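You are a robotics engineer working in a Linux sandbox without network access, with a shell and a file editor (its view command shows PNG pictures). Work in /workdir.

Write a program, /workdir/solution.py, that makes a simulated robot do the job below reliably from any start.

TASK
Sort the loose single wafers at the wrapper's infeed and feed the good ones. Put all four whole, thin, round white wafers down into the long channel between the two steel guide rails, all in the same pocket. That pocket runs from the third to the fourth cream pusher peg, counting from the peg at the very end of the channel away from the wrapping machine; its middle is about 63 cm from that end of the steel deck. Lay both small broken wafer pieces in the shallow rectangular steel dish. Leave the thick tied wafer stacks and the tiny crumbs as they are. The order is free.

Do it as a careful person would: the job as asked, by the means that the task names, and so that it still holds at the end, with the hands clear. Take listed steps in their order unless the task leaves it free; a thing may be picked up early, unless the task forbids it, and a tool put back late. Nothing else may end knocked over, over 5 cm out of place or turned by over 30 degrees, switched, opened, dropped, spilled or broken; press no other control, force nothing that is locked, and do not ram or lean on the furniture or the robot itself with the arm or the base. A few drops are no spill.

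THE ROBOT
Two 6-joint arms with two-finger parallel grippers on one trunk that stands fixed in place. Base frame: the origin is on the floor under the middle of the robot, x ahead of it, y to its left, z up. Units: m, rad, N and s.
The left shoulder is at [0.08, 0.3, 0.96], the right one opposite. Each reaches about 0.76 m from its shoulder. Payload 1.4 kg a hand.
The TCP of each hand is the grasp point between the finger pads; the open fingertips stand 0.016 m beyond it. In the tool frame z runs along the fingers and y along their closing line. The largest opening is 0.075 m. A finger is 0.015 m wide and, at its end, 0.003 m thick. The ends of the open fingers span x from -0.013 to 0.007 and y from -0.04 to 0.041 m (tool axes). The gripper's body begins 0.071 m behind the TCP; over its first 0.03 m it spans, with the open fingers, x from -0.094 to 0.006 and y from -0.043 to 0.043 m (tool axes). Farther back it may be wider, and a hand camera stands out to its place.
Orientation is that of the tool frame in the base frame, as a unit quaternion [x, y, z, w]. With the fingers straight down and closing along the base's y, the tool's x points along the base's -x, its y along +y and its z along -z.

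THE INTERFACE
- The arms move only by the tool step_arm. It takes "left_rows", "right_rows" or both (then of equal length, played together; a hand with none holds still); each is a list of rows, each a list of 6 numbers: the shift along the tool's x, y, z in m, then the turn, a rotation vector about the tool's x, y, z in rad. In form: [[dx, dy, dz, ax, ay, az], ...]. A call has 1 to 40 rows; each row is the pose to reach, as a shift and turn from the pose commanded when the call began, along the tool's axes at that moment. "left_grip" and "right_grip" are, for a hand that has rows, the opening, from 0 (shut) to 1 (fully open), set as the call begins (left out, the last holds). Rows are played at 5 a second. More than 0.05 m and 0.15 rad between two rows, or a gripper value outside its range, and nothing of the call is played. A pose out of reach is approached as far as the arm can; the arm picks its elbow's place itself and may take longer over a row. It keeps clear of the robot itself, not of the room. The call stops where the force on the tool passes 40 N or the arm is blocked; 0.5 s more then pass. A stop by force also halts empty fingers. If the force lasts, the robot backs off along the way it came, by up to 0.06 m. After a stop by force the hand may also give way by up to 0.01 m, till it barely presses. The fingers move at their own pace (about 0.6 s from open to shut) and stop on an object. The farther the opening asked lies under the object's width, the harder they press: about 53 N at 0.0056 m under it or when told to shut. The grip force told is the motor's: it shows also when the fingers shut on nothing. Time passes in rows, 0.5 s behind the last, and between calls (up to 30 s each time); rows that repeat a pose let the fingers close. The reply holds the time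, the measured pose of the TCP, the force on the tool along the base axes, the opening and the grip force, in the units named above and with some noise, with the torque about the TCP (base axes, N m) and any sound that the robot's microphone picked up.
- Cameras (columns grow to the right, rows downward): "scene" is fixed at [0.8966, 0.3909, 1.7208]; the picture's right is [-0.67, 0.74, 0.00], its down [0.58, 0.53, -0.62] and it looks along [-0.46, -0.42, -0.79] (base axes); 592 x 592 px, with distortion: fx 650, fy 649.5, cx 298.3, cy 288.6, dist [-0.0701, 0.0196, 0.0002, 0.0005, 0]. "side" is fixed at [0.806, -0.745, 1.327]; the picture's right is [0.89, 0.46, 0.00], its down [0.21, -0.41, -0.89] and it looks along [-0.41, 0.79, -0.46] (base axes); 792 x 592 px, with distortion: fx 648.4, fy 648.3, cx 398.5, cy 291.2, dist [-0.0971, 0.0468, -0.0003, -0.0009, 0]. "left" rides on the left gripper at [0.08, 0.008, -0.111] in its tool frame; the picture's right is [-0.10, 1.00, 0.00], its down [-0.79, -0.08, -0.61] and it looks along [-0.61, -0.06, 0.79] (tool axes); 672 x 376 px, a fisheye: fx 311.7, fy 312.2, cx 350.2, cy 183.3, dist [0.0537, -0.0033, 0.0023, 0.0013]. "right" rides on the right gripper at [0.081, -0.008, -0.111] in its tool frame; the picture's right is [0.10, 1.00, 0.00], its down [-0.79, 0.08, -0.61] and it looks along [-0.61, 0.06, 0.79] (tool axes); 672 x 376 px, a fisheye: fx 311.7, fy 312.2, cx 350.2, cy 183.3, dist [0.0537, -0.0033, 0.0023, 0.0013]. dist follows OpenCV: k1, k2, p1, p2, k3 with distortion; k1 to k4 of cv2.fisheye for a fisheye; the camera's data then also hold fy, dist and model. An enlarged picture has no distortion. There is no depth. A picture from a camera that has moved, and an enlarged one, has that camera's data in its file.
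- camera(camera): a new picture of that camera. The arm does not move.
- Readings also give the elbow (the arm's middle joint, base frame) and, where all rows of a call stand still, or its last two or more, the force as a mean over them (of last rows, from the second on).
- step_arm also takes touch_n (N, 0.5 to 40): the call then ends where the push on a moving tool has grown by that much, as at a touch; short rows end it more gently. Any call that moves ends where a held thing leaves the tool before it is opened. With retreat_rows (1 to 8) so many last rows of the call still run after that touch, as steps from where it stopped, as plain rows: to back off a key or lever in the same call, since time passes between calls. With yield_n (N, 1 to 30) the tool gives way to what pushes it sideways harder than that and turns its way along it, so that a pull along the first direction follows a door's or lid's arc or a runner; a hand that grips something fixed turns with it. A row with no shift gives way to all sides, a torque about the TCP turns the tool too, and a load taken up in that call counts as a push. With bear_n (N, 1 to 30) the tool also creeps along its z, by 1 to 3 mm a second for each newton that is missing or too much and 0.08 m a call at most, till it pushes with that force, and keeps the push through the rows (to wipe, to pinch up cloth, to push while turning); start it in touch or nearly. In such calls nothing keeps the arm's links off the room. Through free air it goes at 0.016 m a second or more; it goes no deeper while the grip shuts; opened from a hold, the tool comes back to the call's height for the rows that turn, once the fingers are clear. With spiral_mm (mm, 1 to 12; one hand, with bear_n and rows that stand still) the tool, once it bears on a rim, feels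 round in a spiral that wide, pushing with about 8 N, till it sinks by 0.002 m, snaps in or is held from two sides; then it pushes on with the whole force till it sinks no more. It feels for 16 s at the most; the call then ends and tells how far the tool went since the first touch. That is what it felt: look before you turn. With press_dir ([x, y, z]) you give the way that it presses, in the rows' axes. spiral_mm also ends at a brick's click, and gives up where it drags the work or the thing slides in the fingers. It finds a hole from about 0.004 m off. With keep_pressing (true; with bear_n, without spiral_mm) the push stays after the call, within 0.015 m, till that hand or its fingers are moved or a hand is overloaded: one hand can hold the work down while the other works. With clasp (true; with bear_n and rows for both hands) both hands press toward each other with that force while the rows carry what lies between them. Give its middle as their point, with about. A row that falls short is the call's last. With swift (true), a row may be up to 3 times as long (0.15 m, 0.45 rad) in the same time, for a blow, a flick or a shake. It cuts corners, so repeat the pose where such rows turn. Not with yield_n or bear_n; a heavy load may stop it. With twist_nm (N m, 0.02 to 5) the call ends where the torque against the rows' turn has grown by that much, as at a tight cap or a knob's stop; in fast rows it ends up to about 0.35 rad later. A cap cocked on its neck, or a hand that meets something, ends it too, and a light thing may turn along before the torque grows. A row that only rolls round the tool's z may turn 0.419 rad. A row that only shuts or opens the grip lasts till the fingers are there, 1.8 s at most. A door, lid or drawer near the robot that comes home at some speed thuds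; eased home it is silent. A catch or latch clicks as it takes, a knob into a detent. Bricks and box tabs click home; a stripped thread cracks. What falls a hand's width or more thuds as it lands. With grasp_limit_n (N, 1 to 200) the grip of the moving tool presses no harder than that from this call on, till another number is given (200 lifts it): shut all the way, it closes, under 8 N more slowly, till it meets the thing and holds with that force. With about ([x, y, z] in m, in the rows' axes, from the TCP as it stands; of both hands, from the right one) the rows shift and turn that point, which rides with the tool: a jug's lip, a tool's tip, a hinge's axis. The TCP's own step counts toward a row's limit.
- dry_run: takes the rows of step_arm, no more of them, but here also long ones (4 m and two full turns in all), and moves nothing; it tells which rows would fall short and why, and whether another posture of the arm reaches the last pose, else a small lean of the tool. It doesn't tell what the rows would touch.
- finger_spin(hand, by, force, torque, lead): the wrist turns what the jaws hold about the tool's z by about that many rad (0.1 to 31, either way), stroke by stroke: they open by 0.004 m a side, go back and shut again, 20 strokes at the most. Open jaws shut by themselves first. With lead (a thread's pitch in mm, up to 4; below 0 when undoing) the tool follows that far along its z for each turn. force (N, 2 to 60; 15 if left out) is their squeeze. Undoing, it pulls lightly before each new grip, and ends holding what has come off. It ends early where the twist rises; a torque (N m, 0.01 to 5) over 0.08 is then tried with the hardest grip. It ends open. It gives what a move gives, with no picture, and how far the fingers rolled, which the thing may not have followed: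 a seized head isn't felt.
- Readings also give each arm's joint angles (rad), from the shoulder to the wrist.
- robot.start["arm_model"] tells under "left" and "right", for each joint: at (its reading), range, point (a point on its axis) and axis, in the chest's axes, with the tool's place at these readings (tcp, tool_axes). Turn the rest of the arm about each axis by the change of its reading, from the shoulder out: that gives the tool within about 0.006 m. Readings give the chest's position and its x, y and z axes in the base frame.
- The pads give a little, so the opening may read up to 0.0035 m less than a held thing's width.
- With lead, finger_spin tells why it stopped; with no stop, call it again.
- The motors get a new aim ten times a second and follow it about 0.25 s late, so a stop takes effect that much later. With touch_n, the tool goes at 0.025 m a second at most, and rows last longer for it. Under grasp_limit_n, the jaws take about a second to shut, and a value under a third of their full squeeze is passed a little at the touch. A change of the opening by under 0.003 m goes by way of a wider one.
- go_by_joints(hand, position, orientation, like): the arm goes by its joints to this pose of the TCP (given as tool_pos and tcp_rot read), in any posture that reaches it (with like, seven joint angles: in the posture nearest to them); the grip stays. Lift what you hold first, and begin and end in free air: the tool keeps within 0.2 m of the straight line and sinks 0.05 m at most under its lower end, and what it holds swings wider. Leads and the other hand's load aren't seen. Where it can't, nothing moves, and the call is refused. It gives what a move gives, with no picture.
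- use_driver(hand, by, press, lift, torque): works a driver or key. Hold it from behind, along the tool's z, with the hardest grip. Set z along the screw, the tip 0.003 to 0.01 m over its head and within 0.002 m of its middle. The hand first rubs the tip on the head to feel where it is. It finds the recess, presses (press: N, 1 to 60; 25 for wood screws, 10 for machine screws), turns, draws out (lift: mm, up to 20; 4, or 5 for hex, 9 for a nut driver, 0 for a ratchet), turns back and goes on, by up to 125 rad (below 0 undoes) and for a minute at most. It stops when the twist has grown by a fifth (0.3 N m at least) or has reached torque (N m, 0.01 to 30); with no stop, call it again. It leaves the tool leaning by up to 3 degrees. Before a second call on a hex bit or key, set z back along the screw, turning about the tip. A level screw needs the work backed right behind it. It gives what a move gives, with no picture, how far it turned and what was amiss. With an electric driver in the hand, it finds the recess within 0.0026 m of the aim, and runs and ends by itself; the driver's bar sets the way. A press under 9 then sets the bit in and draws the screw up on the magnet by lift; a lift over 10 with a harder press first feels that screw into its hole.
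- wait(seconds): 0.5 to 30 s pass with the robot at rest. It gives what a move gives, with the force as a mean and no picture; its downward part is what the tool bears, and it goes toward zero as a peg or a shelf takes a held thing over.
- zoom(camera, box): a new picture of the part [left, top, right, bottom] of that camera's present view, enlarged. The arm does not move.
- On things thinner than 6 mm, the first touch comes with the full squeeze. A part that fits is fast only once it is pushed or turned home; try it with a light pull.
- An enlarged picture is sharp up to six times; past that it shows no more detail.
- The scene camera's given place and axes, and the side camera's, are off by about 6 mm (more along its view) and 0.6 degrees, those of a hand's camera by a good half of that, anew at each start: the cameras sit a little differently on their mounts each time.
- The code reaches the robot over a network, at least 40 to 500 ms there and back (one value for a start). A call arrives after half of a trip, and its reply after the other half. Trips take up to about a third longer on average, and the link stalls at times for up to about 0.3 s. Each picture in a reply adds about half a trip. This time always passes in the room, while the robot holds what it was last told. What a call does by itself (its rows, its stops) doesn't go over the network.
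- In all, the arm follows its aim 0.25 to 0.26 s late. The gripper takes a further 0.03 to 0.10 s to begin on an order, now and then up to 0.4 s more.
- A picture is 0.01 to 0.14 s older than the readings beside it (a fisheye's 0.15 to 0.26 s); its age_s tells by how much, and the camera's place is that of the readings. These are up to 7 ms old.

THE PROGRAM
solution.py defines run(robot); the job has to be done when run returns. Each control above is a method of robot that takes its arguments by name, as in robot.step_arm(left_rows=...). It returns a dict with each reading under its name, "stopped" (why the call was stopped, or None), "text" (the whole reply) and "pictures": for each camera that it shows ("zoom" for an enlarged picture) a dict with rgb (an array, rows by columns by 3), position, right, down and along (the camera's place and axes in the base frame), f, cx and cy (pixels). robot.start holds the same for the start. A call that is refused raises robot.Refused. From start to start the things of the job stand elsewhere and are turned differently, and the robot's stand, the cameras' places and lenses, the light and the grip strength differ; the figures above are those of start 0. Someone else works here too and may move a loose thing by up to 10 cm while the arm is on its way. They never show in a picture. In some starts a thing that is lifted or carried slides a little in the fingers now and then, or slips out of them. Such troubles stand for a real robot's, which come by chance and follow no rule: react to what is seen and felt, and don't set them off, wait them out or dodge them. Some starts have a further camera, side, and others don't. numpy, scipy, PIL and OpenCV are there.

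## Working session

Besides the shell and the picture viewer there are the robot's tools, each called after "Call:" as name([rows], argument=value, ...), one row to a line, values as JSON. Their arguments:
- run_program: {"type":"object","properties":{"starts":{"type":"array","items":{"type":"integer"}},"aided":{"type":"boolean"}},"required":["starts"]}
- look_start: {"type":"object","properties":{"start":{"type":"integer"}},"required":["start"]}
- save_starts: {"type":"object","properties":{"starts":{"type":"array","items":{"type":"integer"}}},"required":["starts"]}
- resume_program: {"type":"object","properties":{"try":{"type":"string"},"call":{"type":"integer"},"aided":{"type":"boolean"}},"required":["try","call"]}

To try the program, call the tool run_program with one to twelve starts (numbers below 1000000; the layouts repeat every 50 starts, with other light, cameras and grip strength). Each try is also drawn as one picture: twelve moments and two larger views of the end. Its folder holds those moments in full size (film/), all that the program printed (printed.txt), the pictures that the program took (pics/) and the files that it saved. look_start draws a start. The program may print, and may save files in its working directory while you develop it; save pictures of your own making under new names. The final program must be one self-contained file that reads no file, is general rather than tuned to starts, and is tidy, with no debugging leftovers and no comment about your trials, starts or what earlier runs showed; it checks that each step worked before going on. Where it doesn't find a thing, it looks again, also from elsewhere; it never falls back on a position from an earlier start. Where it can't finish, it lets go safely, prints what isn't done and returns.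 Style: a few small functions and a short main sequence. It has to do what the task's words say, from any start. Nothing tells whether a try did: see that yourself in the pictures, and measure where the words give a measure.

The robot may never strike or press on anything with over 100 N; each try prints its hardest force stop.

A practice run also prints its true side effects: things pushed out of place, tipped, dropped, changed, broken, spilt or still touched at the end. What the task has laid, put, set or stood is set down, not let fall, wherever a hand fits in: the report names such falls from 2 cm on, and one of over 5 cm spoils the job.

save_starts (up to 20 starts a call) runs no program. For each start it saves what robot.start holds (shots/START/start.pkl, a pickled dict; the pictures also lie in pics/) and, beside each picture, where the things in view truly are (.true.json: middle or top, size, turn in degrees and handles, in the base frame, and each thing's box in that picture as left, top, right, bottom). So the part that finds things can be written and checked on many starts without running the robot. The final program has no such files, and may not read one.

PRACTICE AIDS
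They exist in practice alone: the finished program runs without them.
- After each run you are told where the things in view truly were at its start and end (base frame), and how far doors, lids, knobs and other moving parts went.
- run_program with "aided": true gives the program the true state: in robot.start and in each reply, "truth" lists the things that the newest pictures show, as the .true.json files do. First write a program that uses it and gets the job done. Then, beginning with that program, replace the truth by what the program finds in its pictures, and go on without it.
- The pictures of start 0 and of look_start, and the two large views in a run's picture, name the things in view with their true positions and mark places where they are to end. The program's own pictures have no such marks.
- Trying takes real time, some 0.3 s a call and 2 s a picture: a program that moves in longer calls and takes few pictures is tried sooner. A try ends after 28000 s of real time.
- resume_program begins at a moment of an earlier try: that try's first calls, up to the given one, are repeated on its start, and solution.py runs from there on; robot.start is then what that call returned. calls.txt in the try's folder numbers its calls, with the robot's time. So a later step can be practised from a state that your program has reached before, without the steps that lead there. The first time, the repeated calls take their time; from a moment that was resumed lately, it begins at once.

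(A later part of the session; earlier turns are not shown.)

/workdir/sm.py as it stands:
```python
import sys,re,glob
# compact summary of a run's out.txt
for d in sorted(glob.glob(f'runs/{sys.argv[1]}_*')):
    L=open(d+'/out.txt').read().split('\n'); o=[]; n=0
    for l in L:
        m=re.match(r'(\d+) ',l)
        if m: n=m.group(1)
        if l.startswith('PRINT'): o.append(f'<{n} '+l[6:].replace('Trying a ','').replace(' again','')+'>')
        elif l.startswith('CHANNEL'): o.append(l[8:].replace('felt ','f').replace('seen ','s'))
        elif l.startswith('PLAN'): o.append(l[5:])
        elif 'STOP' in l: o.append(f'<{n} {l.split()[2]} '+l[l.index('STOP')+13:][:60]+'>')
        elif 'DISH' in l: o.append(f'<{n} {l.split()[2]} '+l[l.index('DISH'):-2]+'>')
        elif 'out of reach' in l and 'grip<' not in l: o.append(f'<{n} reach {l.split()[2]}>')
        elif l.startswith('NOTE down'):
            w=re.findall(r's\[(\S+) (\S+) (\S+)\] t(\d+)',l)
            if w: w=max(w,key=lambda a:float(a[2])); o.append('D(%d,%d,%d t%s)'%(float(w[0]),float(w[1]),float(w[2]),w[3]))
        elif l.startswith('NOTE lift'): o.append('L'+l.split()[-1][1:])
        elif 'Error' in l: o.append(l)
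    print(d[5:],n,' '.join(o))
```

Call:
run_program(starts=[11,12,13,14,15,16,17,18,19,24], aided=true)

```text
start 11: the program ran to its end; ended at 632 s after 406 calls; force stops 0; side effects: none; picture: runs/031_start11/film.png
truly, at the start (base frame, m): broken wafer middle [0.54, 0.158, 0.882], turned 26.0 degrees; wafer dish top [0.555, 0.394, 0.883], turned 90.0 degrees; broken wafer middle [0.549, 0.238, 0.882], turned -10.0 degrees; single sago wafer middle [0.555, 0.074, 0.882], turned 90.0 degrees; tail feed pocket top [0.75, 0.027, 0.88], turned 90.0 degrees; single sago wafer middle [0.555, -0.016, 0.882], turned 90.0 degrees; single sago wafer middle [0.555, -0.106, 0.882], turned 90.0 degrees; single sago wafer middle [0.533, -0.229, 0.882], turned 146.0 degrees; steel wafer dish middle [0.555, 0.394, 0.892], turned 90.0 degrees; chain pusher middle [0.75, -0.295, 0.882], slid to -0.0 (shut -0.104, open 0.004); chain pusher middle [0.75, 0.35, 0.882], slid to -0.0 (shut -0.104, open 0.004); fanned tied wafer stack middle [0.75, 0.404, 0.916], turned 90.0 degrees; chain pusher middle [0.75, 0.135, 0.882], slid to -0.0 (shut -0.104, open 0.004); chain pusher middle [0.75, -0.509, 0.873], slid to -0.0 (shut -0.095, open 0.013); chain pusher middle [0.75, -0.08, 0.882], slid to -0.0 (shut -0.104, open 0.004); medium tied wafer stack middle [0.55, 0.7, 0.917], turned 90.0 degrees
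truly, at the end (base frame, m): broken wafer middle [0.55, 0.363, 0.886], turned 50.0 degrees; wafer dish top [0.555, 0.394, 0.883], turned 90.0 degrees; broken wafer middle [0.524, 0.43, 0.886], turned 51.0 degrees; single sago wafer middle [0.746, 0.037, 0.882], turned 92.0 degrees; tail feed pocket top [0.75, 0.027, 0.88], turned 90.0 degrees; single sago wafer middle [0.753, 0.04, 0.887], turned 99.0 degrees; single sago wafer middle [0.753, 0.042, 0.891], turned 101.0 degrees; single sago wafer middle [0.741, 0.04, 0.912], turned 159.0 degrees; steel wafer dish middle [0.555, 0.394, 0.892], turned 90.0 degrees; chain pusher middle [0.75, -0.295, 0.882], slid to -0.0 (shut -0.104, open 0.004); fanned tied wafer stack middle [0.75, 0.404, 0.916], turned 90.0 degrees; chain pusher middle [0.75, 0.35, 0.882], slid to -0.0 (shut -0.104, open 0.004); chain pusher middle [0.75, 0.135, 0.882], slid to -0.0 (shut -0.104, open 0.004)
truly, parts that move: chain pusher slides from -104 (shut) to 4 (open) mm: -0 at the start, -0 to -0 on the way, -0 at the end; chain pusher slides from -95 (shut) to 13 (open) mm: -0 at the start, -0 to -0 on the way, -0 at the end; sliding guide rail slides from 0 (shut) to 30 (open) mm: 0 at the start, 0 to 0 on the way, 0 at the end; chain carrier slides from -578 (shut) to 1534 (open) mm: 0 at the start, 0 to 0 on the way, 0 at the end; chain carrier slides from -675 (shut) to 1438 (open) mm: 0 at the start, 0 to 0 on the way, 0 at the end; chain carrier slides from -460 (shut) to 1653 (open) mm: 0 at the start, 0 to 0 on the way, 0 at the end
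left over 0 0

start 12: the program ran to its end; ended at 729 s after 493 calls; force stops 0; side effects: wafer was dropped, not set down; single sago wafer was let fall 5 cm into its place; single sago wafer was let fall 3 cm into its place; picture: runs/031_start12/film.png
truly, at the start (base frame, m): broken wafer middle [0.553, 0.062, 0.882], turned 90.0 degrees; wafer dish top [0.555, 0.298, 0.883], turned 90.0 degrees; broken wafer middle [0.558, 0.149, 0.882], turned -178.0 degrees; single sago wafer middle [0.555, -0.022, 0.882], turned 90.0 degrees; tail feed pocket top [0.75, -0.073, 0.88], turned 90.0 degrees; single sago wafer middle [0.555, -0.112, 0.882], turned 90.0 degrees; single sago wafer middle [0.555, -0.202, 0.882], turned 90.0 degrees; single sago wafer middle [0.541, -0.312, 0.882], turned -132.0 degrees; steel wafer dish middle [0.555, 0.298, 0.892], turned 90.0 degrees; medium tied wafer stack middle [0.55, 0.6, 0.917], turned 90.0 degrees; fanned tied wafer stack middle [0.75, 0.304, 0.916], turned 90.0 degrees; chain pusher middle [0.75, 0.25, 0.882], slid to -0.0 (shut -0.104, open 0.004); chain carrier middle [0.746, -0.277, 0.794], slid to 0.0 (shut -0.363, open 1.749); chain pusher middle [0.75, -0.395, 0.882], slid to -0.0 (shut -0.104, open 0.004); chain carrier middle [0.746, -0.395, 0.794], slid to 0.0 (shut -0.244, open 1.868); chain pusher middle [0.75, -0.18, 0.882], slid to -0.0 (shut -0.104, open 0.004)
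truly, at the end (base frame, m): broken wafer middle [0.541, 0.275, 0.886], turned 58.0 degrees; wafer dish top [0.555, 0.302, 0.883], turned 90.0 degrees; broken wafer middle [0.554, 0.336, 0.886], turned -141.0 degrees; single sago wafer middle [0.555, -0.022, 0.882], turned 90.0 degrees; tail feed pocket top [0.75, -0.073, 0.88], turned 90.0 degrees; single sago wafer middle [0.752, -0.087, 0.882], turned 87.0 degrees; single sago wafer middle [0.748, -0.086, 0.887], turned 90.0 degrees; single sago wafer middle [0.751, -0.085, 0.891], turned -118.0 degrees; steel wafer dish middle [0.555, 0.302, 0.892], turned 90.0 degrees; medium tied wafer stack middle [0.55, 0.6, 0.917], turned 90.0 degrees; fanned tied wafer stack middle [0.75, 0.304, 0.916], turned 90.0 degrees; chain pusher middle [0.75, 0.25, 0.882], slid to -0.0 (shut -0.104, open 0.004); chain pusher middle [0.75, 0.465, 0.882], slid to -0.0 (shut -0.104, open 0.004); long tied wafer stack middle [0.75, 0.517, 0.916], turned 90.0 degrees; chain pusher middle [0.75, -0.395, 0.882], slid to -0.0 (shut -0.104, open 0.004)
truly, parts that move: chain pusher slides from -104 (shut) to 4 (open) mm: -0 at the start, -0 to -0 on the way, -0 at the end; chain carrier slides from -363 (shut) to 1749 (open) mm: 0 at the start, 0 to 0 on the way, 0 at the end; chain carrier slides from -244 (shut) to 1868 (open) mm: 0 at the start, 0 to 0 on the way, 0 at the end; sliding guide rail slides from 0 (shut) to 30 (open) mm: 0 at the start, 0 to 0 on the way, 0 at the end; chain carrier slides from -148 (shut) to 1965 (open) mm: 0 at the start, 0 to 0 on the way, 0 at the end; chain pusher slides from -95 (shut) to 13 (open) mm: -0 at the start, -0 to -0 on the way, -0 at the end
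solution.py:212: RuntimeWarning: invalid value encountered in log
  light = ndimage.gaussian_filter(np.log(view.sample(points) + 10), (3, 0.7))
Trying a piece again: the fingers did not get it.
Trying a piece again: it is no longer there.
Trying a wafer again: the fingertips did not find the deck.
Trying a wafer again: it is no longer there.
Trying a wafer again: it is no longer there.
Trying a wafer again: it is no longer there.
Trying a wafer again: it is no longer there.
Trying a wafer again: it is no longer there.
Trying a wafer again: it is no longer there.
Trying a wafer again: it is no longer there.
Trying a wafer again: it is no longer there.
Trying a wafer again: it is no longer there.
Trying a wafer again: it is no longer there.
Trying a wafer again: it is no longer there.
Trying a wafer again: it is no longer there.
left over 0 1

start 13: the program ran to its end; ended at 451 s after 298 calls; force stops 0; side effects: none; picture: runs/031_start13/film.png
truly, at the start (base frame, m): broken wafer middle [0.445, 0.007, 0.882], turned -68.0 degrees; wafer dish top [0.447, 0.312, 0.883], turned -96.0 degrees; broken wafer middle [0.438, 0.086, 0.882], turned 24.0 degrees; single sago wafer middle [0.455, -0.075, 0.882], turned 90.0 degrees; tail feed pocket top [0.65, -0.123, 0.88], turned 90.0 degrees; single sago wafer middle [0.463, -0.164, 0.882], turned 3.0 degrees; single sago wafer middle [0.455, -0.255, 0.882], turned 90.0 degrees; single sago wafer middle [0.465, -0.374, 0.882], turned 104.0 degrees; steel wafer dish middle [0.447, 0.312, 0.892], turned -96.0 degrees; medium tied wafer stack middle [0.45, 0.55, 0.917], turned 90.0 degrees; fanned tied wafer stack middle [0.65, 0.254, 0.916], turned 90.0 degrees; chain carrier middle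 [0.646, 0.318, 0.794], slid to 0.0 (shut -1.008, open 1.104); chain pusher middle [0.65, -0.23, 0.882], slid to -0.0 (shut -0.104, open 0.004); chain carrier middle [0.646, -0.327, 0.794], slid to 0.0 (shut -0.363, open 1.749); chain pusher middle [0.65, 0.2, 0.882], slid to -0.0 (shut -0.104, open 0.004); chain pusher middle [0.65, 0.318, 0.782], slid to -0.0 (shut -0.004, open 0.104)
truly, at the end (base frame, m): broken wafer middle [0.448, 0.264, 0.886], turned -110.0 degrees; wafer dish top [0.447, 0.313, 0.883], turned -96.0 degrees; broken wafer middle [0.438, 0.343, 0.886], turned 45.0 degrees; single sago wafer middle [0.649, -0.113, 0.887], turned 72.0 degrees; tail feed pocket top [0.65, -0.123, 0.88], turned 90.0 degrees; single sago wafer middle [0.653, -0.112, 0.882], turned -9.0 degrees; single sago wafer middle [0.653, -0.113, 0.891], turned 85.0 degrees; single sago wafer middle [0.647, -0.113, 0.896], turned 109.0 degrees; steel wafer dish middle [0.447, 0.313, 0.892], turned -96.0 degrees; medium tied wafer stack middle [0.45, 0.55, 0.917], turned 90.0 degrees; fanned tied wafer stack middle [0.65, 0.254, 0.916], turned 90.0 degrees; chain pusher middle [0.65, -0.23, 0.882], slid to -0.0 (shut -0.104, open 0.004); wafer crumb middle [0.552, 0.012, 0.926], turned 95.0 degrees; chain pusher middle [0.65, 0.2, 0.882], slid to -0.0 (shut -0.104, open 0.004); chain pusher middle [0.65, 0.415, 0.882], slid to -0.0 (shut -0.104, open 0.004); long tied wafer stack middle [0.65, 0.467, 0.916], turned 90.0 degrees
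truly, parts that move: chain carrier slides from -1008 (shut) to 1104 (open) mm: 0 at the start, 0 to 0 on the way, 0 at the end; chain pusher slides from -104 (shut) to 4 (open) mm: -0 at the start, -0 to -0 on the way, -0 at the end; chain carrier slides from -363 (shut) to 1749 (open) mm: 0 at the start, 0 to 0 on the way, 0 at the end; chain pusher slides from -4 (shut) to 104 (open) mm: -0 at the start, -0 to -0 on the way, -0 at the end; chain carrier slides from -890 (shut) to 1223 (open) mm: 0 at the start, 0 to 0 on the way, 0 at the end; chain carrier slides from -793 (shut) to 1320 (open) mm: 0 at the start, 0 to 0 on the way, 0 at the end; chain carrier slides from -675 (shut) to 1438 (open) mm: 0 at the start, 0 to 0 on the way, 0 at the end; chain carrier slides from -578 (shut) to 1534 (open) mm: 0 at the start, 0 to 0 on the way, 0 at the end
Trying a piece again: the fingers did not get it.
Trying a wafer again: it is no longer there.
left over 0 0

start 14: the program ran to its end; ended at 465 s after 306 calls; force stops 0; side effects: none; picture: runs/031_start14/film.png
truly, at the start (base frame, m): broken wafer middle [0.453, 0.061, 0.882], turned 90.0 degrees; wafer dish top [0.455, 0.297, 0.883], turned 90.0 degrees; broken wafer middle [0.442, 0.127, 0.882], turned 162.0 degrees; single sago wafer middle [0.455, -0.023, 0.882], turned 90.0 degrees; tail feed pocket top [0.65, -0.073, 0.88], turned 90.0 degrees; single sago wafer middle [0.455, -0.113, 0.882], turned 90.0 degrees; single sago wafer middle [0.455, -0.203, 0.882], turned 90.0 degrees; single sago wafer middle [0.455, -0.293, 0.882], turned 90.0 degrees; steel wafer dish middle [0.455, 0.297, 0.892], turned 90.0 degrees; medium tied wafer stack middle [0.45, 0.6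, 0.917], turned 90.0 degrees; fanned tied wafer stack middle [0.65, 0.304, 0.916], turned 90.0 degrees; chain pusher middle [0.65, 0.25, 0.882], slid to -0.0 (shut -0.104, open 0.004); chain carrier middle [0.646, -0.277, 0.794], slid to 0.0 (shut -0.363, open 1.749); chain pusher middle [0.65, -0.395, 0.882], slid to -0.0 (shut -0.104, open 0.004); chain carrier middle [0.646, 0.368, 0.794], slid to 0.0 (shut -1.008, open 1.104); chain pusher middle [0.65, -0.18, 0.882], slid to -0.0 (shut -0.104, open 0.004)
truly, at the end (base frame, m): broken wafer middle [0.429, 0.256, 0.886], turned 46.0 degrees; wafer dish top [0.455, 0.298, 0.883], turned 90.0 degrees; broken wafer middle [0.432, 0.322, 0.886], turned -148.0 degrees; single sago wafer middle [0.652, -0.069, 0.887], turned 75.0 degrees; tail feed pocket top [0.65, -0.073, 0.88], turned 90.0 degrees; single sago wafer middle [0.653, -0.07, 0.882], turned 79.0 degrees; single sago wafer middle [0.653, -0.069, 0.891], turned 81.0 degrees; single sago wafer middle [0.646, -0.071, 0.896], turned 89.0 degrees; steel wafer dish middle [0.455, 0.298, 0.892], turned 90.0 degrees; medium tied wafer stack middle [0.45, 0.6, 0.917], turned 90.0 degrees; fanned tied wafer stack middle [0.65, 0.304, 0.916], turned 90.0 degrees; chain pusher middle [0.65, 0.25, 0.882], slid to -0.0 (shut -0.104, open 0.004); chain pusher middle [0.65, -0.395, 0.882], slid to -0.0 (shut -0.104, open 0.004); chain pusher middle [0.65, -0.18, 0.882], slid to -0.0 (shut -0.104, open 0.004); chain pusher middle [0.65, 0.465, 0.882], slid to -0.0 (shut -0.104, open 0.004); long tied wafer stack middle [0.65, 0.517, 0.916], turned 90.0 degrees
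truly, parts that move: chain pusher slides from -104 (shut) to 4 (open) mm: -0 at the start, -0 to -0 on the way, -0 at the end; chain carrier slides from -363 (shut) to 1749 (open) mm: 0 at the start, 0 to 0 on the way, 0 at the end; chain carrier slides from -1008 (shut) to 1104 (open) mm: 0 at the start, 0 to 0 on the way, 0 at the end; chain carrier slides from -793 (shut) to 1320 (open) mm: 0 at the start, 0 to 0 on the way, 0 at the end; chain carrier slides from -460 (shut) to 1653 (open) mm: 0 at the start, 0 to 0 on the way, 0 at the end; chain carrier slides from -244 (shut) to 1868 (open) mm: 0 at the start, 0 to 0 on the way, 0 at the end; chain carrier slides from -675 (shut) to 1438 (open) mm: 0 at the start, 0 to 0 on the way, 0 at the end; chain carrier slides from -578 (shut) to 1534 (open) mm: 0 at the start, 0 to 0 on the way, 0 at the end
Trying a piece again: the fingers did not get it.
Trying a wafer again: it is no longer there.
left over 0 0

start 15: the program ran to its end; ended at 437 s after 234 calls; force stops 0; side effects: single sago wafer was let fall 2 cm into its place; picture: runs/031_start15/film.png
truly, at the start (base frame, m): broken wafer middle [0.558, 0.061, 0.882], turned 48.0 degrees; wafer dish top [0.555, 0.3, 0.883], turned 90.0 degrees; broken wafer middle [0.539, 0.142, 0.882], turned -126.0 degrees; single sago wafer middle [0.555, -0.02, 0.882], turned 90.0 degrees; tail feed pocket top [0.75, -0.073, 0.88], turned 90.0 degrees; single sago wafer middle [0.555, -0.11, 0.882], turned 90.0 degrees; single sago wafer middle [0.556, -0.213, 0.882], turned -76.0 degrees; single sago wafer middle [0.547, -0.321, 0.882], turned 103.0 degrees; steel wafer dish middle [0.555, 0.3, 0.892], turned 90.0 degrees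; medium tied wafer stack middle [0.55, 0.6, 0.917], turned 90.0 degrees; fanned tied wafer stack middle [0.75, 0.304, 0.916], turned 90.0 degrees; chain pusher middle [0.75, 0.25, 0.882], slid to -0.0 (shut -0.104, open 0.004); chain carrier middle [0.746, -0.277, 0.794], slid to 0.0 (shut -0.363, open 1.749); chain carrier middle [0.746, 0.25, 0.794], slid to 0.0 (shut -0.89, open 1.223); chain pusher middle [0.75, -0.395, 0.882], slid to -0.0 (shut -0.104, open 0.004); chain pusher middle [0.75, -0.18, 0.882], slid to -0.0 (shut -0.104, open 0.004)
truly, at the end (base frame, m): broken wafer middle [0.53, 0.266, 0.886], turned 51.0 degrees; wafer dish top [0.555, 0.3, 0.883], turned 90.0 degrees; broken wafer middle [0.536, 0.33, 0.886], turned -141.0 degrees; single sago wafer middle [0.753, -0.107, 0.887], turned 79.0 degrees; tail feed pocket top [0.75, -0.073, 0.88], turned 90.0 degrees; single sago wafer middle [0.752, -0.107, 0.882], turned 80.0 degrees; single sago wafer middle [0.753, -0.107, 0.891], turned -82.0 degrees; single sago wafer middle [0.746, -0.107, 0.896], turned 104.0 degrees; steel wafer dish middle [0.555, 0.3, 0.892], turned 90.0 degrees; medium tied wafer stack middle [0.55, 0.6, 0.917], turned 90.0 degrees; fanned tied wafer stack middle [0.75, 0.304, 0.916], turned 90.0 degrees; chain pusher middle [0.75, 0.25, 0.882], slid to -0.0 (shut -0.104, open 0.004); chain pusher middle [0.75, -0.395, 0.882], slid to -0.0 (shut -0.104, open 0.004); chain pusher middle [0.75, -0.18, 0.882], slid to -0.0 (shut -0.104, open 0.004); chain pusher middle [0.75, 0.465, 0.882], slid to -0.0 (shut -0.104, open 0.004)
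truly, parts that move: chain pusher slides from -104 (shut) to 4 (open) mm: -0 at the start, -0 to -0 on the way, -0 at the end; chain carrier slides from -363 (shut) to 1749 (open) mm: 0 at the start, 0 to 0 on the way, 0 at the end; chain carrier slides from -890 (shut) to 1223 (open) mm: 0 at the start, 0 to 0 on the way, 0 at the end; chain carrier slides from -793 (shut) to 1320 (open) mm: 0 at the start, 0 to 0 on the way, 0 at the end; chain carrier slides from -460 (shut) to 1653 (open) mm: 0 at the start, 0 to 0 on the way, 0 at the end; chain carrier slides from -244 (shut) to 1868 (open) mm: 0 at the start, 0 to 0 on the way, 0 at the end; chain carrier slides from -675 (shut) to 1438 (open) mm: 0 at the start, 0 to 0 on the way, 0 at the end; sliding guide rail slides from 0 (shut) to 30 (open) mm: 0 at the start, 0 to 0 on the way, 0 at the end
left over 0 0

start 16: the program ran to its end; ended at 464 s after 312 calls; force stops 0; side effects: none; picture: runs/031_start16/film.png
truly, at the start (base frame, m): broken wafer middle [0.47, 0.133, 0.882], turned 11.0 degrees; wafer dish top [0.448, 0.398, 0.883], turned 82.0 degrees; broken wafer middle [0.458, 0.235, 0.882], turned -15.0 degrees; single sago wafer middle [0.482, 0.048, 0.882], turned -1.0 degrees; tail feed pocket top [0.65, 0.027, 0.88], turned 90.0 degrees; single sago wafer middle [0.455, -0.045, 0.882], turned 90.0 degrees; single sago wafer middle [0.455, -0.135, 0.882], turned 90.0 degrees; single sago wafer middle [0.455, -0.225, 0.882], turned 90.0 degrees; steel wafer dish middle [0.448, 0.398, 0.892], turned 82.0 degrees; chain pusher middle [0.65, -0.295, 0.882], slid to -0.0 (shut -0.104, open 0.004); chain pusher middle [0.65, 0.35, 0.882], slid to -0.0 (shut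 -0.104, open 0.004); chain carrier middle [0.646, -0.295, 0.794], slid to 0.0 (shut -0.244, open 1.868); chain carrier middle [0.646, 0.253, 0.794], slid to 0.0 (shut -0.793, open 1.32); fanned tied wafer stack middle [0.65, 0.404, 0.916], turned 90.0 degrees; chain carrier middle [0.646, -0.392, 0.794], slid to 0.0 (shut -0.148, open 1.965); chain carrier middle [0.646, -0.177, 0.794], slid to 0.0 (shut -0.363, open 1.749)
truly, at the end (base frame, m): broken wafer middle [0.449, 0.366, 0.886], turned 47.0 degrees; wafer dish top [0.449, 0.398, 0.883], turned 82.0 degrees; broken wafer middle [0.449, 0.431, 0.886], turned 64.0 degrees; single sago wafer middle [0.649, 0.021, 0.882], turned -23.0 degrees; tail feed pocket top [0.65, 0.027, 0.88], turned 90.0 degrees; single sago wafer middle [0.653, 0.024, 0.887], turned 73.0 degrees; single sago wafer middle [0.653, 0.025, 0.891], turned 78.0 degrees; single sago wafer middle [0.647, 0.022, 0.896], turned 83.0 degrees; steel wafer dish middle [0.449, 0.398, 0.892], turned 82.0 degrees; fanned tied wafer stack middle [0.65, 0.404, 0.916], turned 90.0 degrees; chain pusher middle [0.65, -0.295, 0.882], slid to -0.0 (shut -0.104, open 0.004); chain pusher middle [0.65, 0.35, 0.882], slid to -0.0 (shut -0.104, open 0.004); chain pusher middle [0.65, 0.135, 0.882], slid to -0.0 (shut -0.104, open 0.004); chain carrier middle [0.646, -0.295, 0.794], slid to 0.0 (shut -0.244, open 1.868); chain carrier middle [0.646, 0.253, 0.794], slid to 0.0 (shut -0.793, open 1.32); chain carrier middle [0.646, -0.392, 0.794], slid to 0.0 (shut -0.148, open 1.965)
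truly, parts that move: chain pusher slides from -104 (shut) to 4 (open) mm: -0 at the start, -0 to -0 on the way, -0 at the end; chain carrier slides from -244 (shut) to 1868 (open) mm: 0 at the start, 0 to 0 on the way, 0 at the end; chain carrier slides from -793 (shut) to 1320 (open) mm: 0 at the start, 0 to 0 on the way, 0 at the end; chain carrier slides from -148 (shut) to 1965 (open) mm: 0 at the start, 0 to 0 on the way, 0 at the end; chain carrier slides from -363 (shut) to 1749 (open) mm: 0 at the start, 0 to 0 on the way, 0 at the end; chain carrier slides from -675 (shut) to 1438 (open) mm: 0 at the start, 0 to 0 on the way, 0 at the end; chain carrier slides from -1008 (shut) to 1104 (open) mm: 0 at the start, 0 to 0 on the way, 0 at the end; chain pusher slides from -95 (shut) to 13 (open) mm: -0 at the start, -0 to -0 on the way, -0 at the end
Trying a piece again: the fingers did not get it.
Trying a wafer again: it is no longer there.
left over 0 0

start 17: the program ran to its end; ended at 490 s after 314 calls; force stops 0; side effects: none; picture: runs/031_start17/film.png
truly, at the start (base frame, m): broken wafer middle [0.438, 0.025, 0.882], turned 80.0 degrees; wafer dish top [0.45, 0.284, 0.883], turned 83.0 degrees; broken wafer middle [0.462, 0.107, 0.882], turned 138.0 degrees; single sago wafer middle [0.455, -0.058, 0.882], turned 90.0 degrees; tail feed pocket top [0.65, -0.073, 0.88], turned 90.0 degrees; single sago wafer middle [0.455, -0.148, 0.882], turned 90.0 degrees; single sago wafer middle [0.455, -0.238, 0.882], turned 90.0 degrees; single sago wafer middle [0.455, -0.328, 0.882], turned 90.0 degrees; steel wafer dish middle [0.45, 0.284, 0.892], turned 83.0 degrees; medium tied wafer stack middle [0.45, 0.6, 0.917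], turned 90.0 degrees; fanned tied wafer stack middle [0.65, 0.304, 0.916], turned 90.0 degrees; chain pusher middle [0.65, 0.25, 0.882], slid to -0.0 (shut -0.104, open 0.004); chain pusher middle [0.65, -0.395, 0.882], slid to -0.0 (shut -0.104, open 0.004); chain pusher middle [0.65, -0.18, 0.882], slid to -0.0 (shut -0.104, open 0.004); long tied wafer stack middle [0.65, 0.517, 0.916], turned 90.0 degrees; sliding guide rail middle [0.723, 0.287, 0.903], slid to 0.0 (shut 0.0, open 0.03)
truly, at the end (base frame, m): broken wafer middle [0.46, 0.26, 0.886], turned 40.0 degrees; wafer dish top [0.451, 0.282, 0.883], turned 83.0 degrees; broken wafer middle [0.466, 0.321, 0.886], turned -147.0 degrees; single sago wafer middle [0.653, -0.088, 0.882], turned 76.0 degrees; tail feed pocket top [0.65, -0.073, 0.88], turned 90.0 degrees; single sago wafer middle [0.646, -0.088, 0.887], turned 81.0 degrees; single sago wafer middle [0.647, -0.089, 0.891], turned 86.0 degrees; single sago wafer middle [0.649, -0.089, 0.896], turned 92.0 degrees; steel wafer dish middle [0.451, 0.282, 0.892], turned 83.0 degrees; medium tied wafer stack middle [0.45, 0.6, 0.917], turned 90.0 degrees; fanned tied wafer stack middle [0.65, 0.304, 0.916], turned 90.0 degrees; chain pusher middle [0.65, -0.395, 0.882], slid to -0.0 (shut -0.104, open 0.004); chain pusher middle [0.65, 0.25, 0.882], slid to -0.0 (shut -0.104, open 0.004); chain pusher middle [0.65, -0.18, 0.882], slid to -0.0 (shut -0.104, open 0.004); chain pusher middle [0.65, 0.465, 0.882], slid to -0.0 (shut -0.104, open 0.004); long tied wafer stack middle [0.65, 0.517, 0.916], turned 90.0 degrees
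truly, parts that move: chain pusher slides from -104 (shut) to 4 (open) mm: -0 at the start, -0 to -0 on the way, -0 at the end; sliding guide rail slides from 0 (shut) to 30 (open) mm: 0 at the start, 0 to 0 on the way, 0 at the end; chain pusher slides from -95 (shut) to 13 (open) mm: -0 at the start, -0 to -0 on the way, -0 at the end
Trying a piece again: the fingers did not get it.
left over 0 0

start 18: the program ran to its end; ended at 626 s after 381 calls; force stops 0; side effects: none; picture: runs/031_start18/film.png
truly, at the start (base frame, m): broken wafer middle [0.566, 0.157, 0.882], turned 13.0 degrees; wafer dish top [0.555, 0.394, 0.883], turned 90.0 degrees; broken wafer middle [0.544, 0.216, 0.882], turned -163.0 degrees; single sago wafer middle [0.555, 0.074, 0.882], turned 90.0 degrees; tail feed pocket top [0.75, 0.027, 0.88], turned 90.0 degrees; single sago wafer middle [0.555, -0.016, 0.882], turned 90.0 degrees; single sago wafer middle [0.555, -0.106, 0.882], turned 90.0 degrees; single sago wafer middle [0.564, -0.226, 0.882], turned -39.0 degrees; steel wafer dish middle [0.555, 0.394, 0.892], turned 90.0 degrees; chain pusher middle [0.75, -0.295, 0.882], slid to -0.0 (shut -0.104, open 0.004); chain pusher middle [0.75, 0.35, 0.882], slid to -0.0 (shut -0.104, open 0.004); chain carrier middle [0.746, -0.295, 0.794], slid to 0.0 (shut -0.244, open 1.868); chain carrier middle [0.745, 0.253, 0.794], slid to 0.0 (shut -0.793, open 1.32); fanned tied wafer stack middle [0.75, 0.404, 0.916], turned 90.0 degrees; chain pusher middle [0.75, 0.253, 0.782], slid to -0.0 (shut -0.004, open 0.104); chain carrier middle [0.746, -0.392, 0.794], slid to 0.0 (shut -0.148, open 1.965)
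truly, at the end (base frame, m): broken wafer middle [0.53, 0.367, 0.886], turned 51.0 degrees; wafer dish top [0.556, 0.397, 0.883], turned 90.0 degrees; broken wafer middle [0.56, 0.426, 0.886], turned -140.0 degrees; single sago wafer middle [0.752, 0.068, 0.882], turned 94.0 degrees; tail feed pocket top [0.75, 0.027, 0.88], turned 90.0 degrees; single sago wafer middle [0.752, 0.069, 0.887], turned 99.0 degrees; single sago wafer middle [0.752, 0.066, 0.891], turned 110.0 degrees; single sago wafer middle [0.752, 0.066, 0.896], turned -20.0 degrees; steel wafer dish middle [0.556, 0.397, 0.892], turned 90.0 degrees; wafer crumb middle [0.652, 0.162, 0.926], turned 95.0 degrees; chain pusher middle [0.75, -0.295, 0.882], slid to -0.0 (shut -0.104, open 0.004); fanned tied wafer stack middle [0.75, 0.404, 0.916], turned 90.0 degrees; chain pusher middle [0.75, 0.35, 0.882], slid to -0.0 (shut -0.104, open 0.004); chain pusher middle [0.75, 0.135, 0.882], slid to -0.0 (shut -0.104, open 0.004)
truly, parts that move: chain pusher slides from -104 (shut) to 4 (open) mm: -0 at the start, -0 to -0 on the way, -0 at the end; chain carrier slides from -244 (shut) to 1868 (open) mm: 0 at the start, 0 to 0 on the way, 0 at the end; chain carrier slides from -793 (shut) to 1320 (open) mm: 0 at the start, 0 to 0 on the way, 0 at the end; chain pusher slides from -4 (shut) to 104 (open) mm: -0 at the start, -0 to -0 on the way, -0 at the end; chain carrier slides from -148 (shut) to 1965 (open) mm: 0 at the start, 0 to 0 on the way, 0 at the end; chain carrier slides from -1008 (shut) to 1104 (open) mm: 0 at the start, 0 to 0 on the way, 0 at the end; chain carrier slides from -675 (shut) to 1438 (open) mm: 0 at the start, 0 to 0 on the way, 0 at the end; chain carrier slides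 from -363 (shut) to 1749 (open) mm: 0 at the start, 0 to 0 on the way, 0 at the end
left over 0 0

start 19: the program ran to its end; ended at 621 s after 438 calls; force stops 0; side effects: none; picture: runs/031_start19/film.png
truly, at the start (base frame, m): broken wafer middle [0.458, 0.048, 0.882], turned -103.0 degrees; wafer dish top [0.441, 0.304, 0.883], turned -87.0 degrees; broken wafer middle [0.453, 0.131, 0.882], turned 161.0 degrees; single sago wafer middle [0.455, -0.057, 0.882], turned 90.0 degrees; tail feed pocket top [0.65, -0.073, 0.88], turned 90.0 degrees; single sago wafer middle [0.455, -0.147, 0.882], turned 90.0 degrees; single sago wafer middle [0.455, -0.237, 0.882], turned 90.0 degrees; single sago wafer middle [0.455, -0.327, 0.882], turned 90.0 degrees; steel wafer dish middle [0.441, 0.304, 0.892], turned -87.0 degrees; medium tied wafer stack middle [0.45, 0.6, 0.917], turned 90.0 degrees; fanned tied wafer stack middle [0.65, 0.304, 0.916], turned 90.0 degrees; chain pusher middle [0.65, 0.25, 0.882], slid to -0.0 (shut -0.104, open 0.004); chain carrier middle [0.646, -0.277, 0.794], slid to 0.0 (shut -0.363, open 1.749); chain pusher middle [0.65, -0.395, 0.882], slid to -0.0 (shut -0.104, open 0.004); chain pusher middle [0.65, -0.18, 0.882], slid to -0.0 (shut -0.104, open 0.004); chain carrier middle [0.646, -0.395, 0.794], slid to 0.0 (shut -0.244, open 1.868)
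truly, at the end (base frame, m): broken wafer middle [0.438, 0.254, 0.886], turned -132.0 degrees; wafer dish top [0.443, 0.304, 0.883], turned -87.0 degrees; broken wafer middle [0.436, 0.33, 0.886], turned -144.0 degrees; single sago wafer middle [0.653, -0.057, 0.882], turned 75.0 degrees; tail feed pocket top [0.65, -0.073, 0.88], turned 90.0 degrees; single sago wafer middle [0.651, -0.056, 0.887], turned 79.0 degrees; single sago wafer middle [0.652, -0.056, 0.891], turned 86.0 degrees; single sago wafer middle [0.646, -0.06, 0.896], turned 89.0 degrees; steel wafer dish middle [0.443, 0.304, 0.892], turned -87.0 degrees; medium tied wafer stack middle [0.45, 0.6, 0.917], turned 90.0 degrees; fanned tied wafer stack middle [0.65, 0.304, 0.916], turned 90.0 degrees; chain pusher middle [0.65, 0.25, 0.882], slid to -0.0 (shut -0.104, open 0.004); chain pusher middle [0.65, -0.395, 0.882], slid to -0.0 (shut -0.104, open 0.004); chain pusher middle [0.65, -0.18, 0.882], slid to -0.0 (shut -0.104, open 0.004); chain pusher middle [0.65, 0.465, 0.882], slid to -0.0 (shut -0.104, open 0.004); long tied wafer stack middle [0.65, 0.517, 0.916], turned 90.0 degrees
truly, parts that move: chain pusher slides from -104 (shut) to 4 (open) mm: -0 at the start, -0 to -0 on the way, -0 at the end; chain carrier slides from -363 (shut) to 1749 (open) mm: 0 at the start, 0 to 0 on the way, 0 at the end; chain carrier slides from -244 (shut) to 1868 (open) mm: 0 at the start, 0 to 0 on the way, 0 at the end; chain carrier slides from -793 (shut) to 1320 (open) mm: 0 at the start, 0 to 0 on the way, 0 at the end; sliding guide rail slides from 0 (shut) to 30 (open) mm: 0 at the start, 0 to 0 on the way, 0 at the end; chain carrier slides from -460 (shut) to 1653 (open) mm: 0 at the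 start, 0 to 0 on the way, 0 at the end; chain carrier slides from -675 (shut) to 1438 (open) mm: 0 at the start, 0 to 0 on the way, 0 at the end; chain carrier slides from -578 (shut) to 1534 (open) mm: 0 at the start, 0 to 0 on the way, 0 at the end
Trying a piece again: the fingers did not get it.
Trying a wafer again: it is no longer there.
left over 0 0

start 24: the program ran to its end; ended at 628 s after 339 calls; force stops 0; side effects: single sago wafer was let fall 2 cm into its place; picture: runs/031_start24/film.png
truly, at the start (base frame, m): broken wafer middle [0.43, 0.083, 0.882], turned 17.0 degrees; wafer dish top [0.435, 0.367, 0.883], turned 85.0 degrees; broken wafer middle [0.423, 0.177, 0.882], turned 169.0 degrees; single sago wafer middle [0.441, 0.01, 0.882], turned 90.0 degrees; tail feed pocket top [0.65, -0.023, 0.88], turned 90.0 degrees; single sago wafer middle [0.441, -0.08, 0.882], turned 90.0 degrees; single sago wafer middle [0.441, -0.17, 0.882], turned 90.0 degrees; single sago wafer middle [0.442, -0.276, 0.882], turned 88.0 degrees; steel wafer dish middle [0.435, 0.367, 0.892], turned 85.0 degrees; chain pusher middle [0.65, 0.3, 0.882], slid to -0.0 (shut -0.104, open 0.004); chain pusher middle [0.65, -0.345, 0.882], slid to -0.0 (shut -0.104, open 0.004); fanned tied wafer stack middle [0.65, 0.354, 0.916], turned 90.0 degrees; chain carrier middle [0.646, -0.227, 0.794], slid to 0.0 (shut -0.363, open 1.749); chain carrier middle [0.646, 0.203, 0.794], slid to 0.0 (shut -0.793, open 1.32); chain carrier middle [0.646, 0.418, 0.794], slid to 0.0 (shut -1.008, open 1.104); chain carrier middle [0.646, -0.442, 0.794], slid to 0.0 (shut -0.148, open 1.965)
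truly, at the end (base frame, m): broken wafer middle [0.436, 0.326, 0.886], turned 47.0 degrees; wafer dish top [0.436, 0.367, 0.883], turned 85.0 degrees; broken wafer middle [0.444, 0.384, 0.886], turned -139.0 degrees; single sago wafer middle [0.651, -0.045, 0.891], turned 72.0 degrees; tail feed pocket top [0.65, -0.023, 0.88], turned 90.0 degrees; single sago wafer middle [0.651, -0.05, 0.882], turned 75.0 degrees; single sago wafer middle [0.653, -0.047, 0.887], turned 80.0 degrees; single sago wafer middle [0.651, -0.047, 0.896], turned 83.0 degrees; steel wafer dish middle [0.436, 0.367, 0.892], turned 85.0 degrees; fanned tied wafer stack middle [0.65, 0.354, 0.916], turned 90.0 degrees; chain pusher middle [0.65, -0.345, 0.882], slid to -0.0 (shut -0.104, open 0.004); chain pusher middle [0.65, 0.3, 0.882], slid to -0.0 (shut -0.104, open 0.004); medium tied wafer stack middle [0.45, 0.65, 0.917], turned 90.0 degrees; chain pusher middle [0.65, -0.13, 0.882], slid to -0.0 (shut -0.104, open 0.004)
truly, parts that move: chain pusher slides from -104 (shut) to 4 (open) mm: -0 at the start, -0 to -0 on the way, -0 at the end; chain carrier slides from -363 (shut) to 1749 (open) mm: 0 at the start, 0 to 0 on the way, 0 at the end; chain carrier slides from -793 (shut) to 1320 (open) mm: 0 at the start, 0 to 0 on the way, 0 at the end; chain carrier slides from -1008 (shut) to 1104 (open) mm: 0 at the start, 0 to 0 on the way, 0 at the end; chain carrier slides from -148 (shut) to 1965 (open) mm: 0 at the start, 0 to 0 on the way, 0 at the end; chain carrier slides from -460 (shut) to 1653 (open) mm: 0 at the start, 0 to 0 on the way, 0 at the end; chain pusher slides from -95 (shut) to 13 (open) mm: -0 at the start, -0 to -0 on the way, -0 at the end; chain carrier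 slides from -578 (shut) to 1534 (open) mm: 0 at the start, 0 to 0 on the way, 0 at the end
Trying a wafer again: it is no longer there.
Trying a wafer again: it is no longer there.
left over 0 0
```

```bash
cd /workdir && python3 sm.py 031 | sed -E 's/<[0-9]+ grip<withdraw DISH[^>]*> //g'; ls runs/031_start11
```

```text
031_start11 406 L31.0 L31.6 f753.3 s766.5 left [-3.7 17.2 37.7] [-9. 66.] L72.1 D(-8,10,44 t6) L72.8 D(-10,13,37 t38) L72.2 L72.9 D(-10,16,37 t36) L72.8 L72.2 D(-10,11,44 t5) <406 left over 0 0>
031_start12 493 <84 piece: the fingers did not get it.> <102 glide<pick DISH[-1.0 2.0 0.0]> <105 piece: it is no longer there.> L31.0 L31.1 f759.8 s755.0 right [2.8 -14.4 51.6] [ 9. 71.] L72.4 D(-20,-14,68 t26) <279 wafer: the fingertips did not find the deck.> <286 wafer: it is no longer there.> <290 wafer: it is no longer there.> L72.3 D(-13,-13,51 t6) <341 wafer: it is no longer there.> <345 wafer: it is no longer there.> L72.9 D(-20,-14,59 t19) <423 wafer: it is no longer there.> <431 wafer: it is no longer there.> <439 wafer: it is no longer there.> <447 wafer: it is no longer there.> <455 wafer: it is no longer there.> <463 wafer: it is no longer there.> <478 wafer: it is no longer there.> <488 wafer: it is no longer there.> <493 left over 0 1>
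031_start13 298 <34 piece: the fingers did not get it.> L30.8 L31.8 f654.7 s645.4 right [-2.3 6.3 20.5] [ 0. 55.] <112 wafer: it is no longer there.> L72.5 D(-3,10,23 t31) L72.8 D(-4,9,24 t30) L72.9 D(-5,9,25 t25) L73.2 D(-3,9,32 t29) <298 left over 0 0>
031_start14 306 <55 grip<hold in row 2 (left hand): the held thing left the tool; the comm> <55 piece: the fingers did not get it.> L30.9 L31.5 f652.3 s651.7 right [-4.7 -1.9 20.5] [ 0. 55.] L72.1 D(-3,1,23 t31) L72.7 D(-5,2,23 t30) <229 wafer: it is no longer there.> L72.2 D(2,3,28 t29) L72.7 D(-2,2,32 t29) <306 left over 0 0>
031_start15 234 L30.9 L31.3 f749.1 s753.6 right [-7.9 -31.1 25.6] [ 0. 61.] L72.4 D(1,-34,27 t32) L71.9 D(1,-35,29 t33) L72.0 D(0,-34,28 t29) L72.8 D(-4,-34,27 t23) <234 left over 0 0>
031_start16 312 <43 piece: the fingers did not get it.> L31.4 L31.4 f648.2 s650.7 right [-8.8 -4.8 20.5] [ 0. 55.] L73.0 D(-6,-7,25 t31) L72.7 D(-7,-8,24 t30) L72.4 D(0,-4,26 t25) <256 wafer: it is no longer there.> L72.0 D(-4,-5,26 t21) <312 left over 0 0>
031_start17 314 <33 piece: the fingers did not get it.> L30.7 L31.4 f645.1 s654.6 right [-11.9 -10.0 20.5] [ 0. 55.] L72.6 D(-2,-15,23 t32) L72.3 D(-4,-15,25 t31) L72.5 D(-4,-15,24 t23) L73.0 D(-3,-15,25 t17) <314 left over 0 0>
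031_start18 381 L30.6 L31.5 f743.6 s754.2 left [-13.4 26.9 32.1] [-9. 64.] L72.5 D(-4,42,31 t31) L73.0 D(-1,41,33 t33) L72.0 L72.2 D(1,40,34 t28) L72.1 L72.1 D(3,40,33 t30) <381 left over 0 0>
031_start19 438 L30.8 <160 piece: the fingers did not get it.> L31.4 f656.9 s650.4 right [-0.1 6.5 20.5] [ 0. 55.] L72.9 D(-3,15,25 t30) L72.1 D(-4,15,24 t30) L72.6 D(0,15,28 t30) <395 wafer: it is no longer there.> L72.7 D(-4,15,30 t27) <438 left over 0 0>
031_start24 339 L30.8 L31.4 f642.4 s653.9 right [-14.6 -16.4 20.5] [ 0. 55.] L72.7 D(0,-23,28 t33) <197 wafer: it is no longer there.> L72.2 D(-1,-22,27 t33) L72.7 D(-3,-24,27 t27) <286 wafer: it is no longer there.> L72.3 D(-1,-23,30 t24) <339 left over 0 0>
calls.txt
film
film.png
log.pkl
out.txt
pics
printed.txt
solution.py
```

```bash
cd /workdir && grep -E 'POCKET|CHANNEL|PLAN|LOOK r' runs/031_start12/out.txt | cut -c1-190 | head -24; grep -E '^(25[3-9]|26[0-9]|27[0-9]|28[0-9]) ' runs/031_start12/out.txt | grep -v glide | cut -c1-190
```

```text
  4 LOOK r find_pocket<find_pocket err[0.0 -0.0 11.9] [-2.5 -6.   0.9] mount[7.2 -0.6 -3.9] seen [554.7 -26.0] [547.5 -317.0] [558.9 -206.3] [557.0 -116.2] (3.4s)
  8 LOOK r find_pocket<find_pocket err[0.0 -0.0 2.7] [-2.7 -5.7  1. ] mount[6.9 -0.6 -4.5] seen [551.4 -319.1] [561.4 -209.2] [555.1 -31.3] [558.5 -118.1] (3.7s)
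 12 LOOK r find_pocket<find_pocket err[0.0 -0.0 -4.0] [-1.2 -2.7  0.3] mount[6.9 -0.6 -4.5] seen [560.4 -17.4] [555.0 -310.6] [562.9 -108.1] [566.0 -199.4] (2.5s)
 16 LOOK r find_pocket<find_pocket err[0.0 -0.0 9.3] [-3.9 -5.4  1.7] mount[6.9 -0.6 -4.5] seen [554.5 -321.7] [563.7 -121.5] [566.0 -211.3] [561.7 -31.4] (2.0s)
 21 LOOK r find_pocket<find_pocket err[0.0 -0.0 11.2] [-0.8 -6.5  0.7] mount[6.9 -0.6 -4.5] seen [553.2 -110.3] [551.2 -20.2] [555.4 -200.8] [543.8 -311.6] (2.5s)
POCKET [755.0 -59.4 880.0] wafers [549.3 -115.0] [545.6 -27.1] [553.2 -204.0] [543.7 -314.3] err [0.0 -0.0 11.4] [-0.1 -6.4  0.1]
CHANNEL felt 759.8 seen 755.0
PLAN right [2.8 -14.4 51.6] [ 9. 71.]
198 LOOK r hover<pick_wafer err[-11.2 3.5 7.9] [-2.3 -6.2 -0.3] mount[6.9 -0.6 -4.5] seen [543.6 -315.3] [553.3 -204.7] [546.5 -24.9] [549.8 -114.9] (2.7s)
274 LOOK r hover<pick_wafer err[-1.7 12.2 51.7] [ -4.9 -11.8   0. ] mount[6.9 -0.6 -4.5] seen [552.6 -207.8] [541.9 -27.5] (1.9s)
286 LOOK r hover<pick_wafer err[-1.7 12.2 51.7] [ -4.9 -11.8   0. ] mount[6.9 -0.6 -4.5] seen  (1.8s)
290 LOOK r hover<pick_wafer err[-1.7 12.2 51.7] [ -4.9 -11.8   0. ] mount[6.9 -0.6 -4.5] seen  (1.6s)
295 LOOK r overlook<seek_wafers err[-1.7 12.2 51.7] [ -4.9 -11.8   0. ] mount[6.9 -0.6 -4.5] seen  (1.6s)
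297 LOOK r overlook<seek_wafers err[-1.7 12.2 17.5] [-0.5 -7.  -1.3] mount[6.9 -0.6 -4.5] seen [556.3 -176.8] [544.3 5.2] [555.5 -302.8] (1.7s)
302 LOOK r hover<pick_wafer err[-1.1 19.6 9.7] [-2.7 -5.9 -2. ] mount[6.9 -0.6 -4.5] seen [554.9 -302.1] [545.8 -2.1] [559.1 -183.1] (1.9s)
341 LOOK r hover<pick_wafer err[-1.1 19.6 9.7] [-2.7 -5.9 -2. ] mount[6.9 -0.6 -4.5] seen  (1.7s)
345 LOOK r hover<pick_wafer err[-1.1 19.6 9.3] [-2.7 -6.3 -2. ] mount[6.9 -0.6 -4.5] seen [535.0 -349.6] (1.7s)
349 LOOK r hover<pick_wafer err[4.3 16.7 10.2] [-2.2 -6.7 -2.1] mount[6.9 -0.6 -4.5] seen [534.5 -349.4] (1.7s)
419 LOOK r overlook<seek_wafers err[4.3 16.7 -25.1] [-4.  -8.9 -1. ] mount[6.9 -0.6 -4.5] seen [544.7 -15.7] (1.8s)
423 LOOK r hover<pick_wafer err[4.3 16.7 -25.1] [-4.  -8.9 -1. ] mount[6.9 -0.6 -4.5] seen  (1.8s)
427 LOOK r overlook<seek_wafers err[4.3 16.7 -37.3] [-4.6 -7.2 -0.6] mount[6.9 -0.6 -4.5] seen [552.6 -8.7] (1.7s)
431 LOOK r hover<pick_wafer err[4.3 16.7 -37.3] [-4.6 -7.2 -0.6] mount[6.9 -0.6 -4.5] seen  (1.7s)
435 LOOK r overlook<seek_wafers err[4.3 16.7 -25.0] [-3.4 -3.7 -1.8] mount[6.9 -0.6 -4.5] seen [574.8 -5.4] (1.9s)
439 LOOK r hover<pick_wafer err[4.3 16.7 -25.0] [-3.4 -3.7 -1.8] mount[6.9 -0.6 -4.5] seen  (2.0s)
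253 r move<lay_wafer by[31 33 12] [593.5 -87.9 921.8] y9 t43 r-0.0 w72.4 F[3 0 2] s[-4.5 5.9 5.2] t2  
254 r move<lay_wafer by[-3 1 -17] [590.2 -87.4 906.0] y9 t41 r-0.1 w72.4 F[1 0 2] s[-4.2 6.4 4.0] t2  
255 r move<lay_wafer by[-8 -1 44] [589.4 -87.2 939.3] y9 t69 r0.3 w72.4 F[3 1 0] s[-11.4 4.2 14.7] t28  
256 r move<lay_wafer by[0 0 15] [590.5 -87.5 956.9] y9 t71 r0.2 w72.4 F[4 2 0] s[-12.5 4.5 16.1] t30  
257 r move<lay_wafer by[162 0 -2] [750.4 -86.0 943.2] y9 t71 r-0.7 w72.4 F[16 6 1]   
258 r move<lay_wafer by[2 -2 11] [757.5 -86.0 976.5] y9 t76 r0.3 w72.4 F[8 3 2] s[-23.5 1.0 13.5] t34  
259 r move<lay_wafer by[-4 -1 -21] [750.6 -88.4 955.9] y9 t73 r-0.2 w72.4 F[-3 -1 -1] s[-23.6 0.4 13.1] t31  
260 r move<lay_wafer by[3 1 -25] [752.0 -87.3 939.1] y9 t71 r-0.0 w72.4 F[4 2 3] s[-24.0 0.3 12.9] t30  
261 r move<lay_wafer by[1 0 -9] [755.5 -86.6 929.9] y9 t72 r0.3 w72.4 F[-3 0 1] s[-25.5 -0.4 13.1] t26  
262 r move<lay_wafer by[-3 -1 10] [756.5 -85.8 930.6] y9 t72 r0.1 w72.4 F[13 5 1] s[-27.5 -1.2 12.4] t25  
263 r move<lay_wafer by[-4 -1 9] [749.3 -88.9 930.0] y9 t70 r-0.1 w72.4 F[-2 -2 -2] s[-25.3 -0.1 12.0] t24  
264 r move<lay_wafer by[3 1 9] [749.2 -88.5 930.8] y9 t69 r-0.3 w72.4 F[15 6 1] s[-28.2 -1.5 10.2] t22  
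265 r move<lay_wafer by[3 1 8] [750.7 -88.4 945.2] y9 t72 r0.0 w72.4 F[-8 -3 -2] s[-27.7 -1.6 10.8] t24  
266 r feel<lay_wafer by[0 0 0] [752.9 -87.4 934.3] y9 t73 r0.3 w72.4 F[-5 0 2] s[-22.9 0.4 13.7] t26  
267 r grip<withdraw by[0 0 0] [753.1 -87.4 935.1] y9 t73 r0.4 w74.8 F[-6 -1 -1] s[-1.1 0.4 -53.1] t0  
268 r move<withdraw by[0 0 20] [753.2 -86.7 941.2] y9 t72 r0.0 w74.8 F[8 2 0] s[-1.2 -0.3 -59.2] t0  
269 r move<withdraw by[0 -1 14] [752.8 -87.2 946.8] y9 t72 r-0.2 w74.8 F[2 -1 -2]   
270 r move<lay_wafer by[-163 0 9] [589.8 -92.0 969.6] y9 t73 r0.1 w74.8 F[-7 -4 -2]   
271 r move<lay_wafer by[0 5 -14] [587.5 -87.8 947.4] y9 t69 r-0.6 w74.8 F[-6 -5 -2]   
273 r move<hover by[-64 53 -13] [513.3 -38.1 919.9] y14 t25 r-0.7 w74.8 F[11 6 1] s[41.7 16.1 -37.9] t0  
274 LOOK r hover<pick_wafer err[-1.7 12.2 51.7] [ -4.9 -11.8   0. ] mount[6.9 -0.6 -4.5] seen [552.6 -207.8] [541.9 -27.5] (1.9s)
275 r move<pick by[4 -9 -65] [519.2 -28.7 920.7] y15 t44 r0.9 w74.8 F[-11 -7 1] s[35.8 6.7 -38.7] t0  
276 r move<pick by[1 -4 -24] [521.5 -28.2 921.0] y15 t42 r0.7 w74.8 F[-10 -5 9] s[33.5 6.2 -39.0] t0  
277 r move<pick by[-1 -5 -25] [521.3 -28.3 920.5] y15 t42 r1.0 w74.7 F[-10 -4 18] s[33.7 6.3 -38.5] t0  
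278 r move<pick by[-1 -5 -24] [521.0 -28.7 919.3] y15 t43 r0.7 w74.7 F[-11 -6 26] s[34.0 6.7 -37.3] t0  
279 r feel<pick by[0 0 0] [521.5 -28.6 921.6] y15 t41 r0.5 w74.6 F[-12 -6 11] s[33.5 6.6 -39.6] t0  
280 r grip<withdraw by[0 0 0] [521.5 -28.6 921.5] y15 t41 r0.5 w74.6 F[-11 -6 12] s[33.5 6.6 -39.5] t0  
281 r move<withdraw by[0 0 33] [521.3 -29.4 923.9] y14 t39 r-0.1 w74.9 F[-6 -4 2] s[33.7 7.4 -41.9] t0  
282 r move<withdraw by[0 1 31] [520.2 -35.0 928.2] y14 t39 r-1.7 w74.9 F[-1 0 -2] s[34.8 13.0 -46.2] t0  
283 r move<withdraw by[1 6 27] [522.4 -31.5 957.0] y14 t41 r-0.7 w74.9 F[1 2 -1]   
284 r move<hover by[1 -175 -27] [522.0 -206.7 941.5] y5 t27 r0.1 w74.9 F[-3 0 0]   
285 r move<hover by[-3 -1 -12] [518.4 -206.4 929.1] y6 t25 r0.2 w74.9 F[-6 -1 0] s[36.6 4.4 -47.1] t0  
286 LOOK r hover<pick_wafer err[-1.7 12.2 51.7] [ -4.9 -11.8   0. ] mount[6.9 -0.6 -4.5] seen  (1.8s)
287 r grip<withdraw by[0 0 0] [518.4 -206.5 929.1] y6 t25 r0.2 w74.9 F[-5 0 0] s[36.6 4.5 -47.1] t0  
288 r move<withdraw by[0 0 26] [516.7 -206.5 948.2] y6 t24 r0.1 w74.9 F[-3 -1 -2]   
289 r move<hover by[-8 -107 -19] [511.2 -311.5 928.6] y-1 t26 r0.3 w74.9 F[6 0 0] s[30.8 -7.5 -46.6] t0  
```

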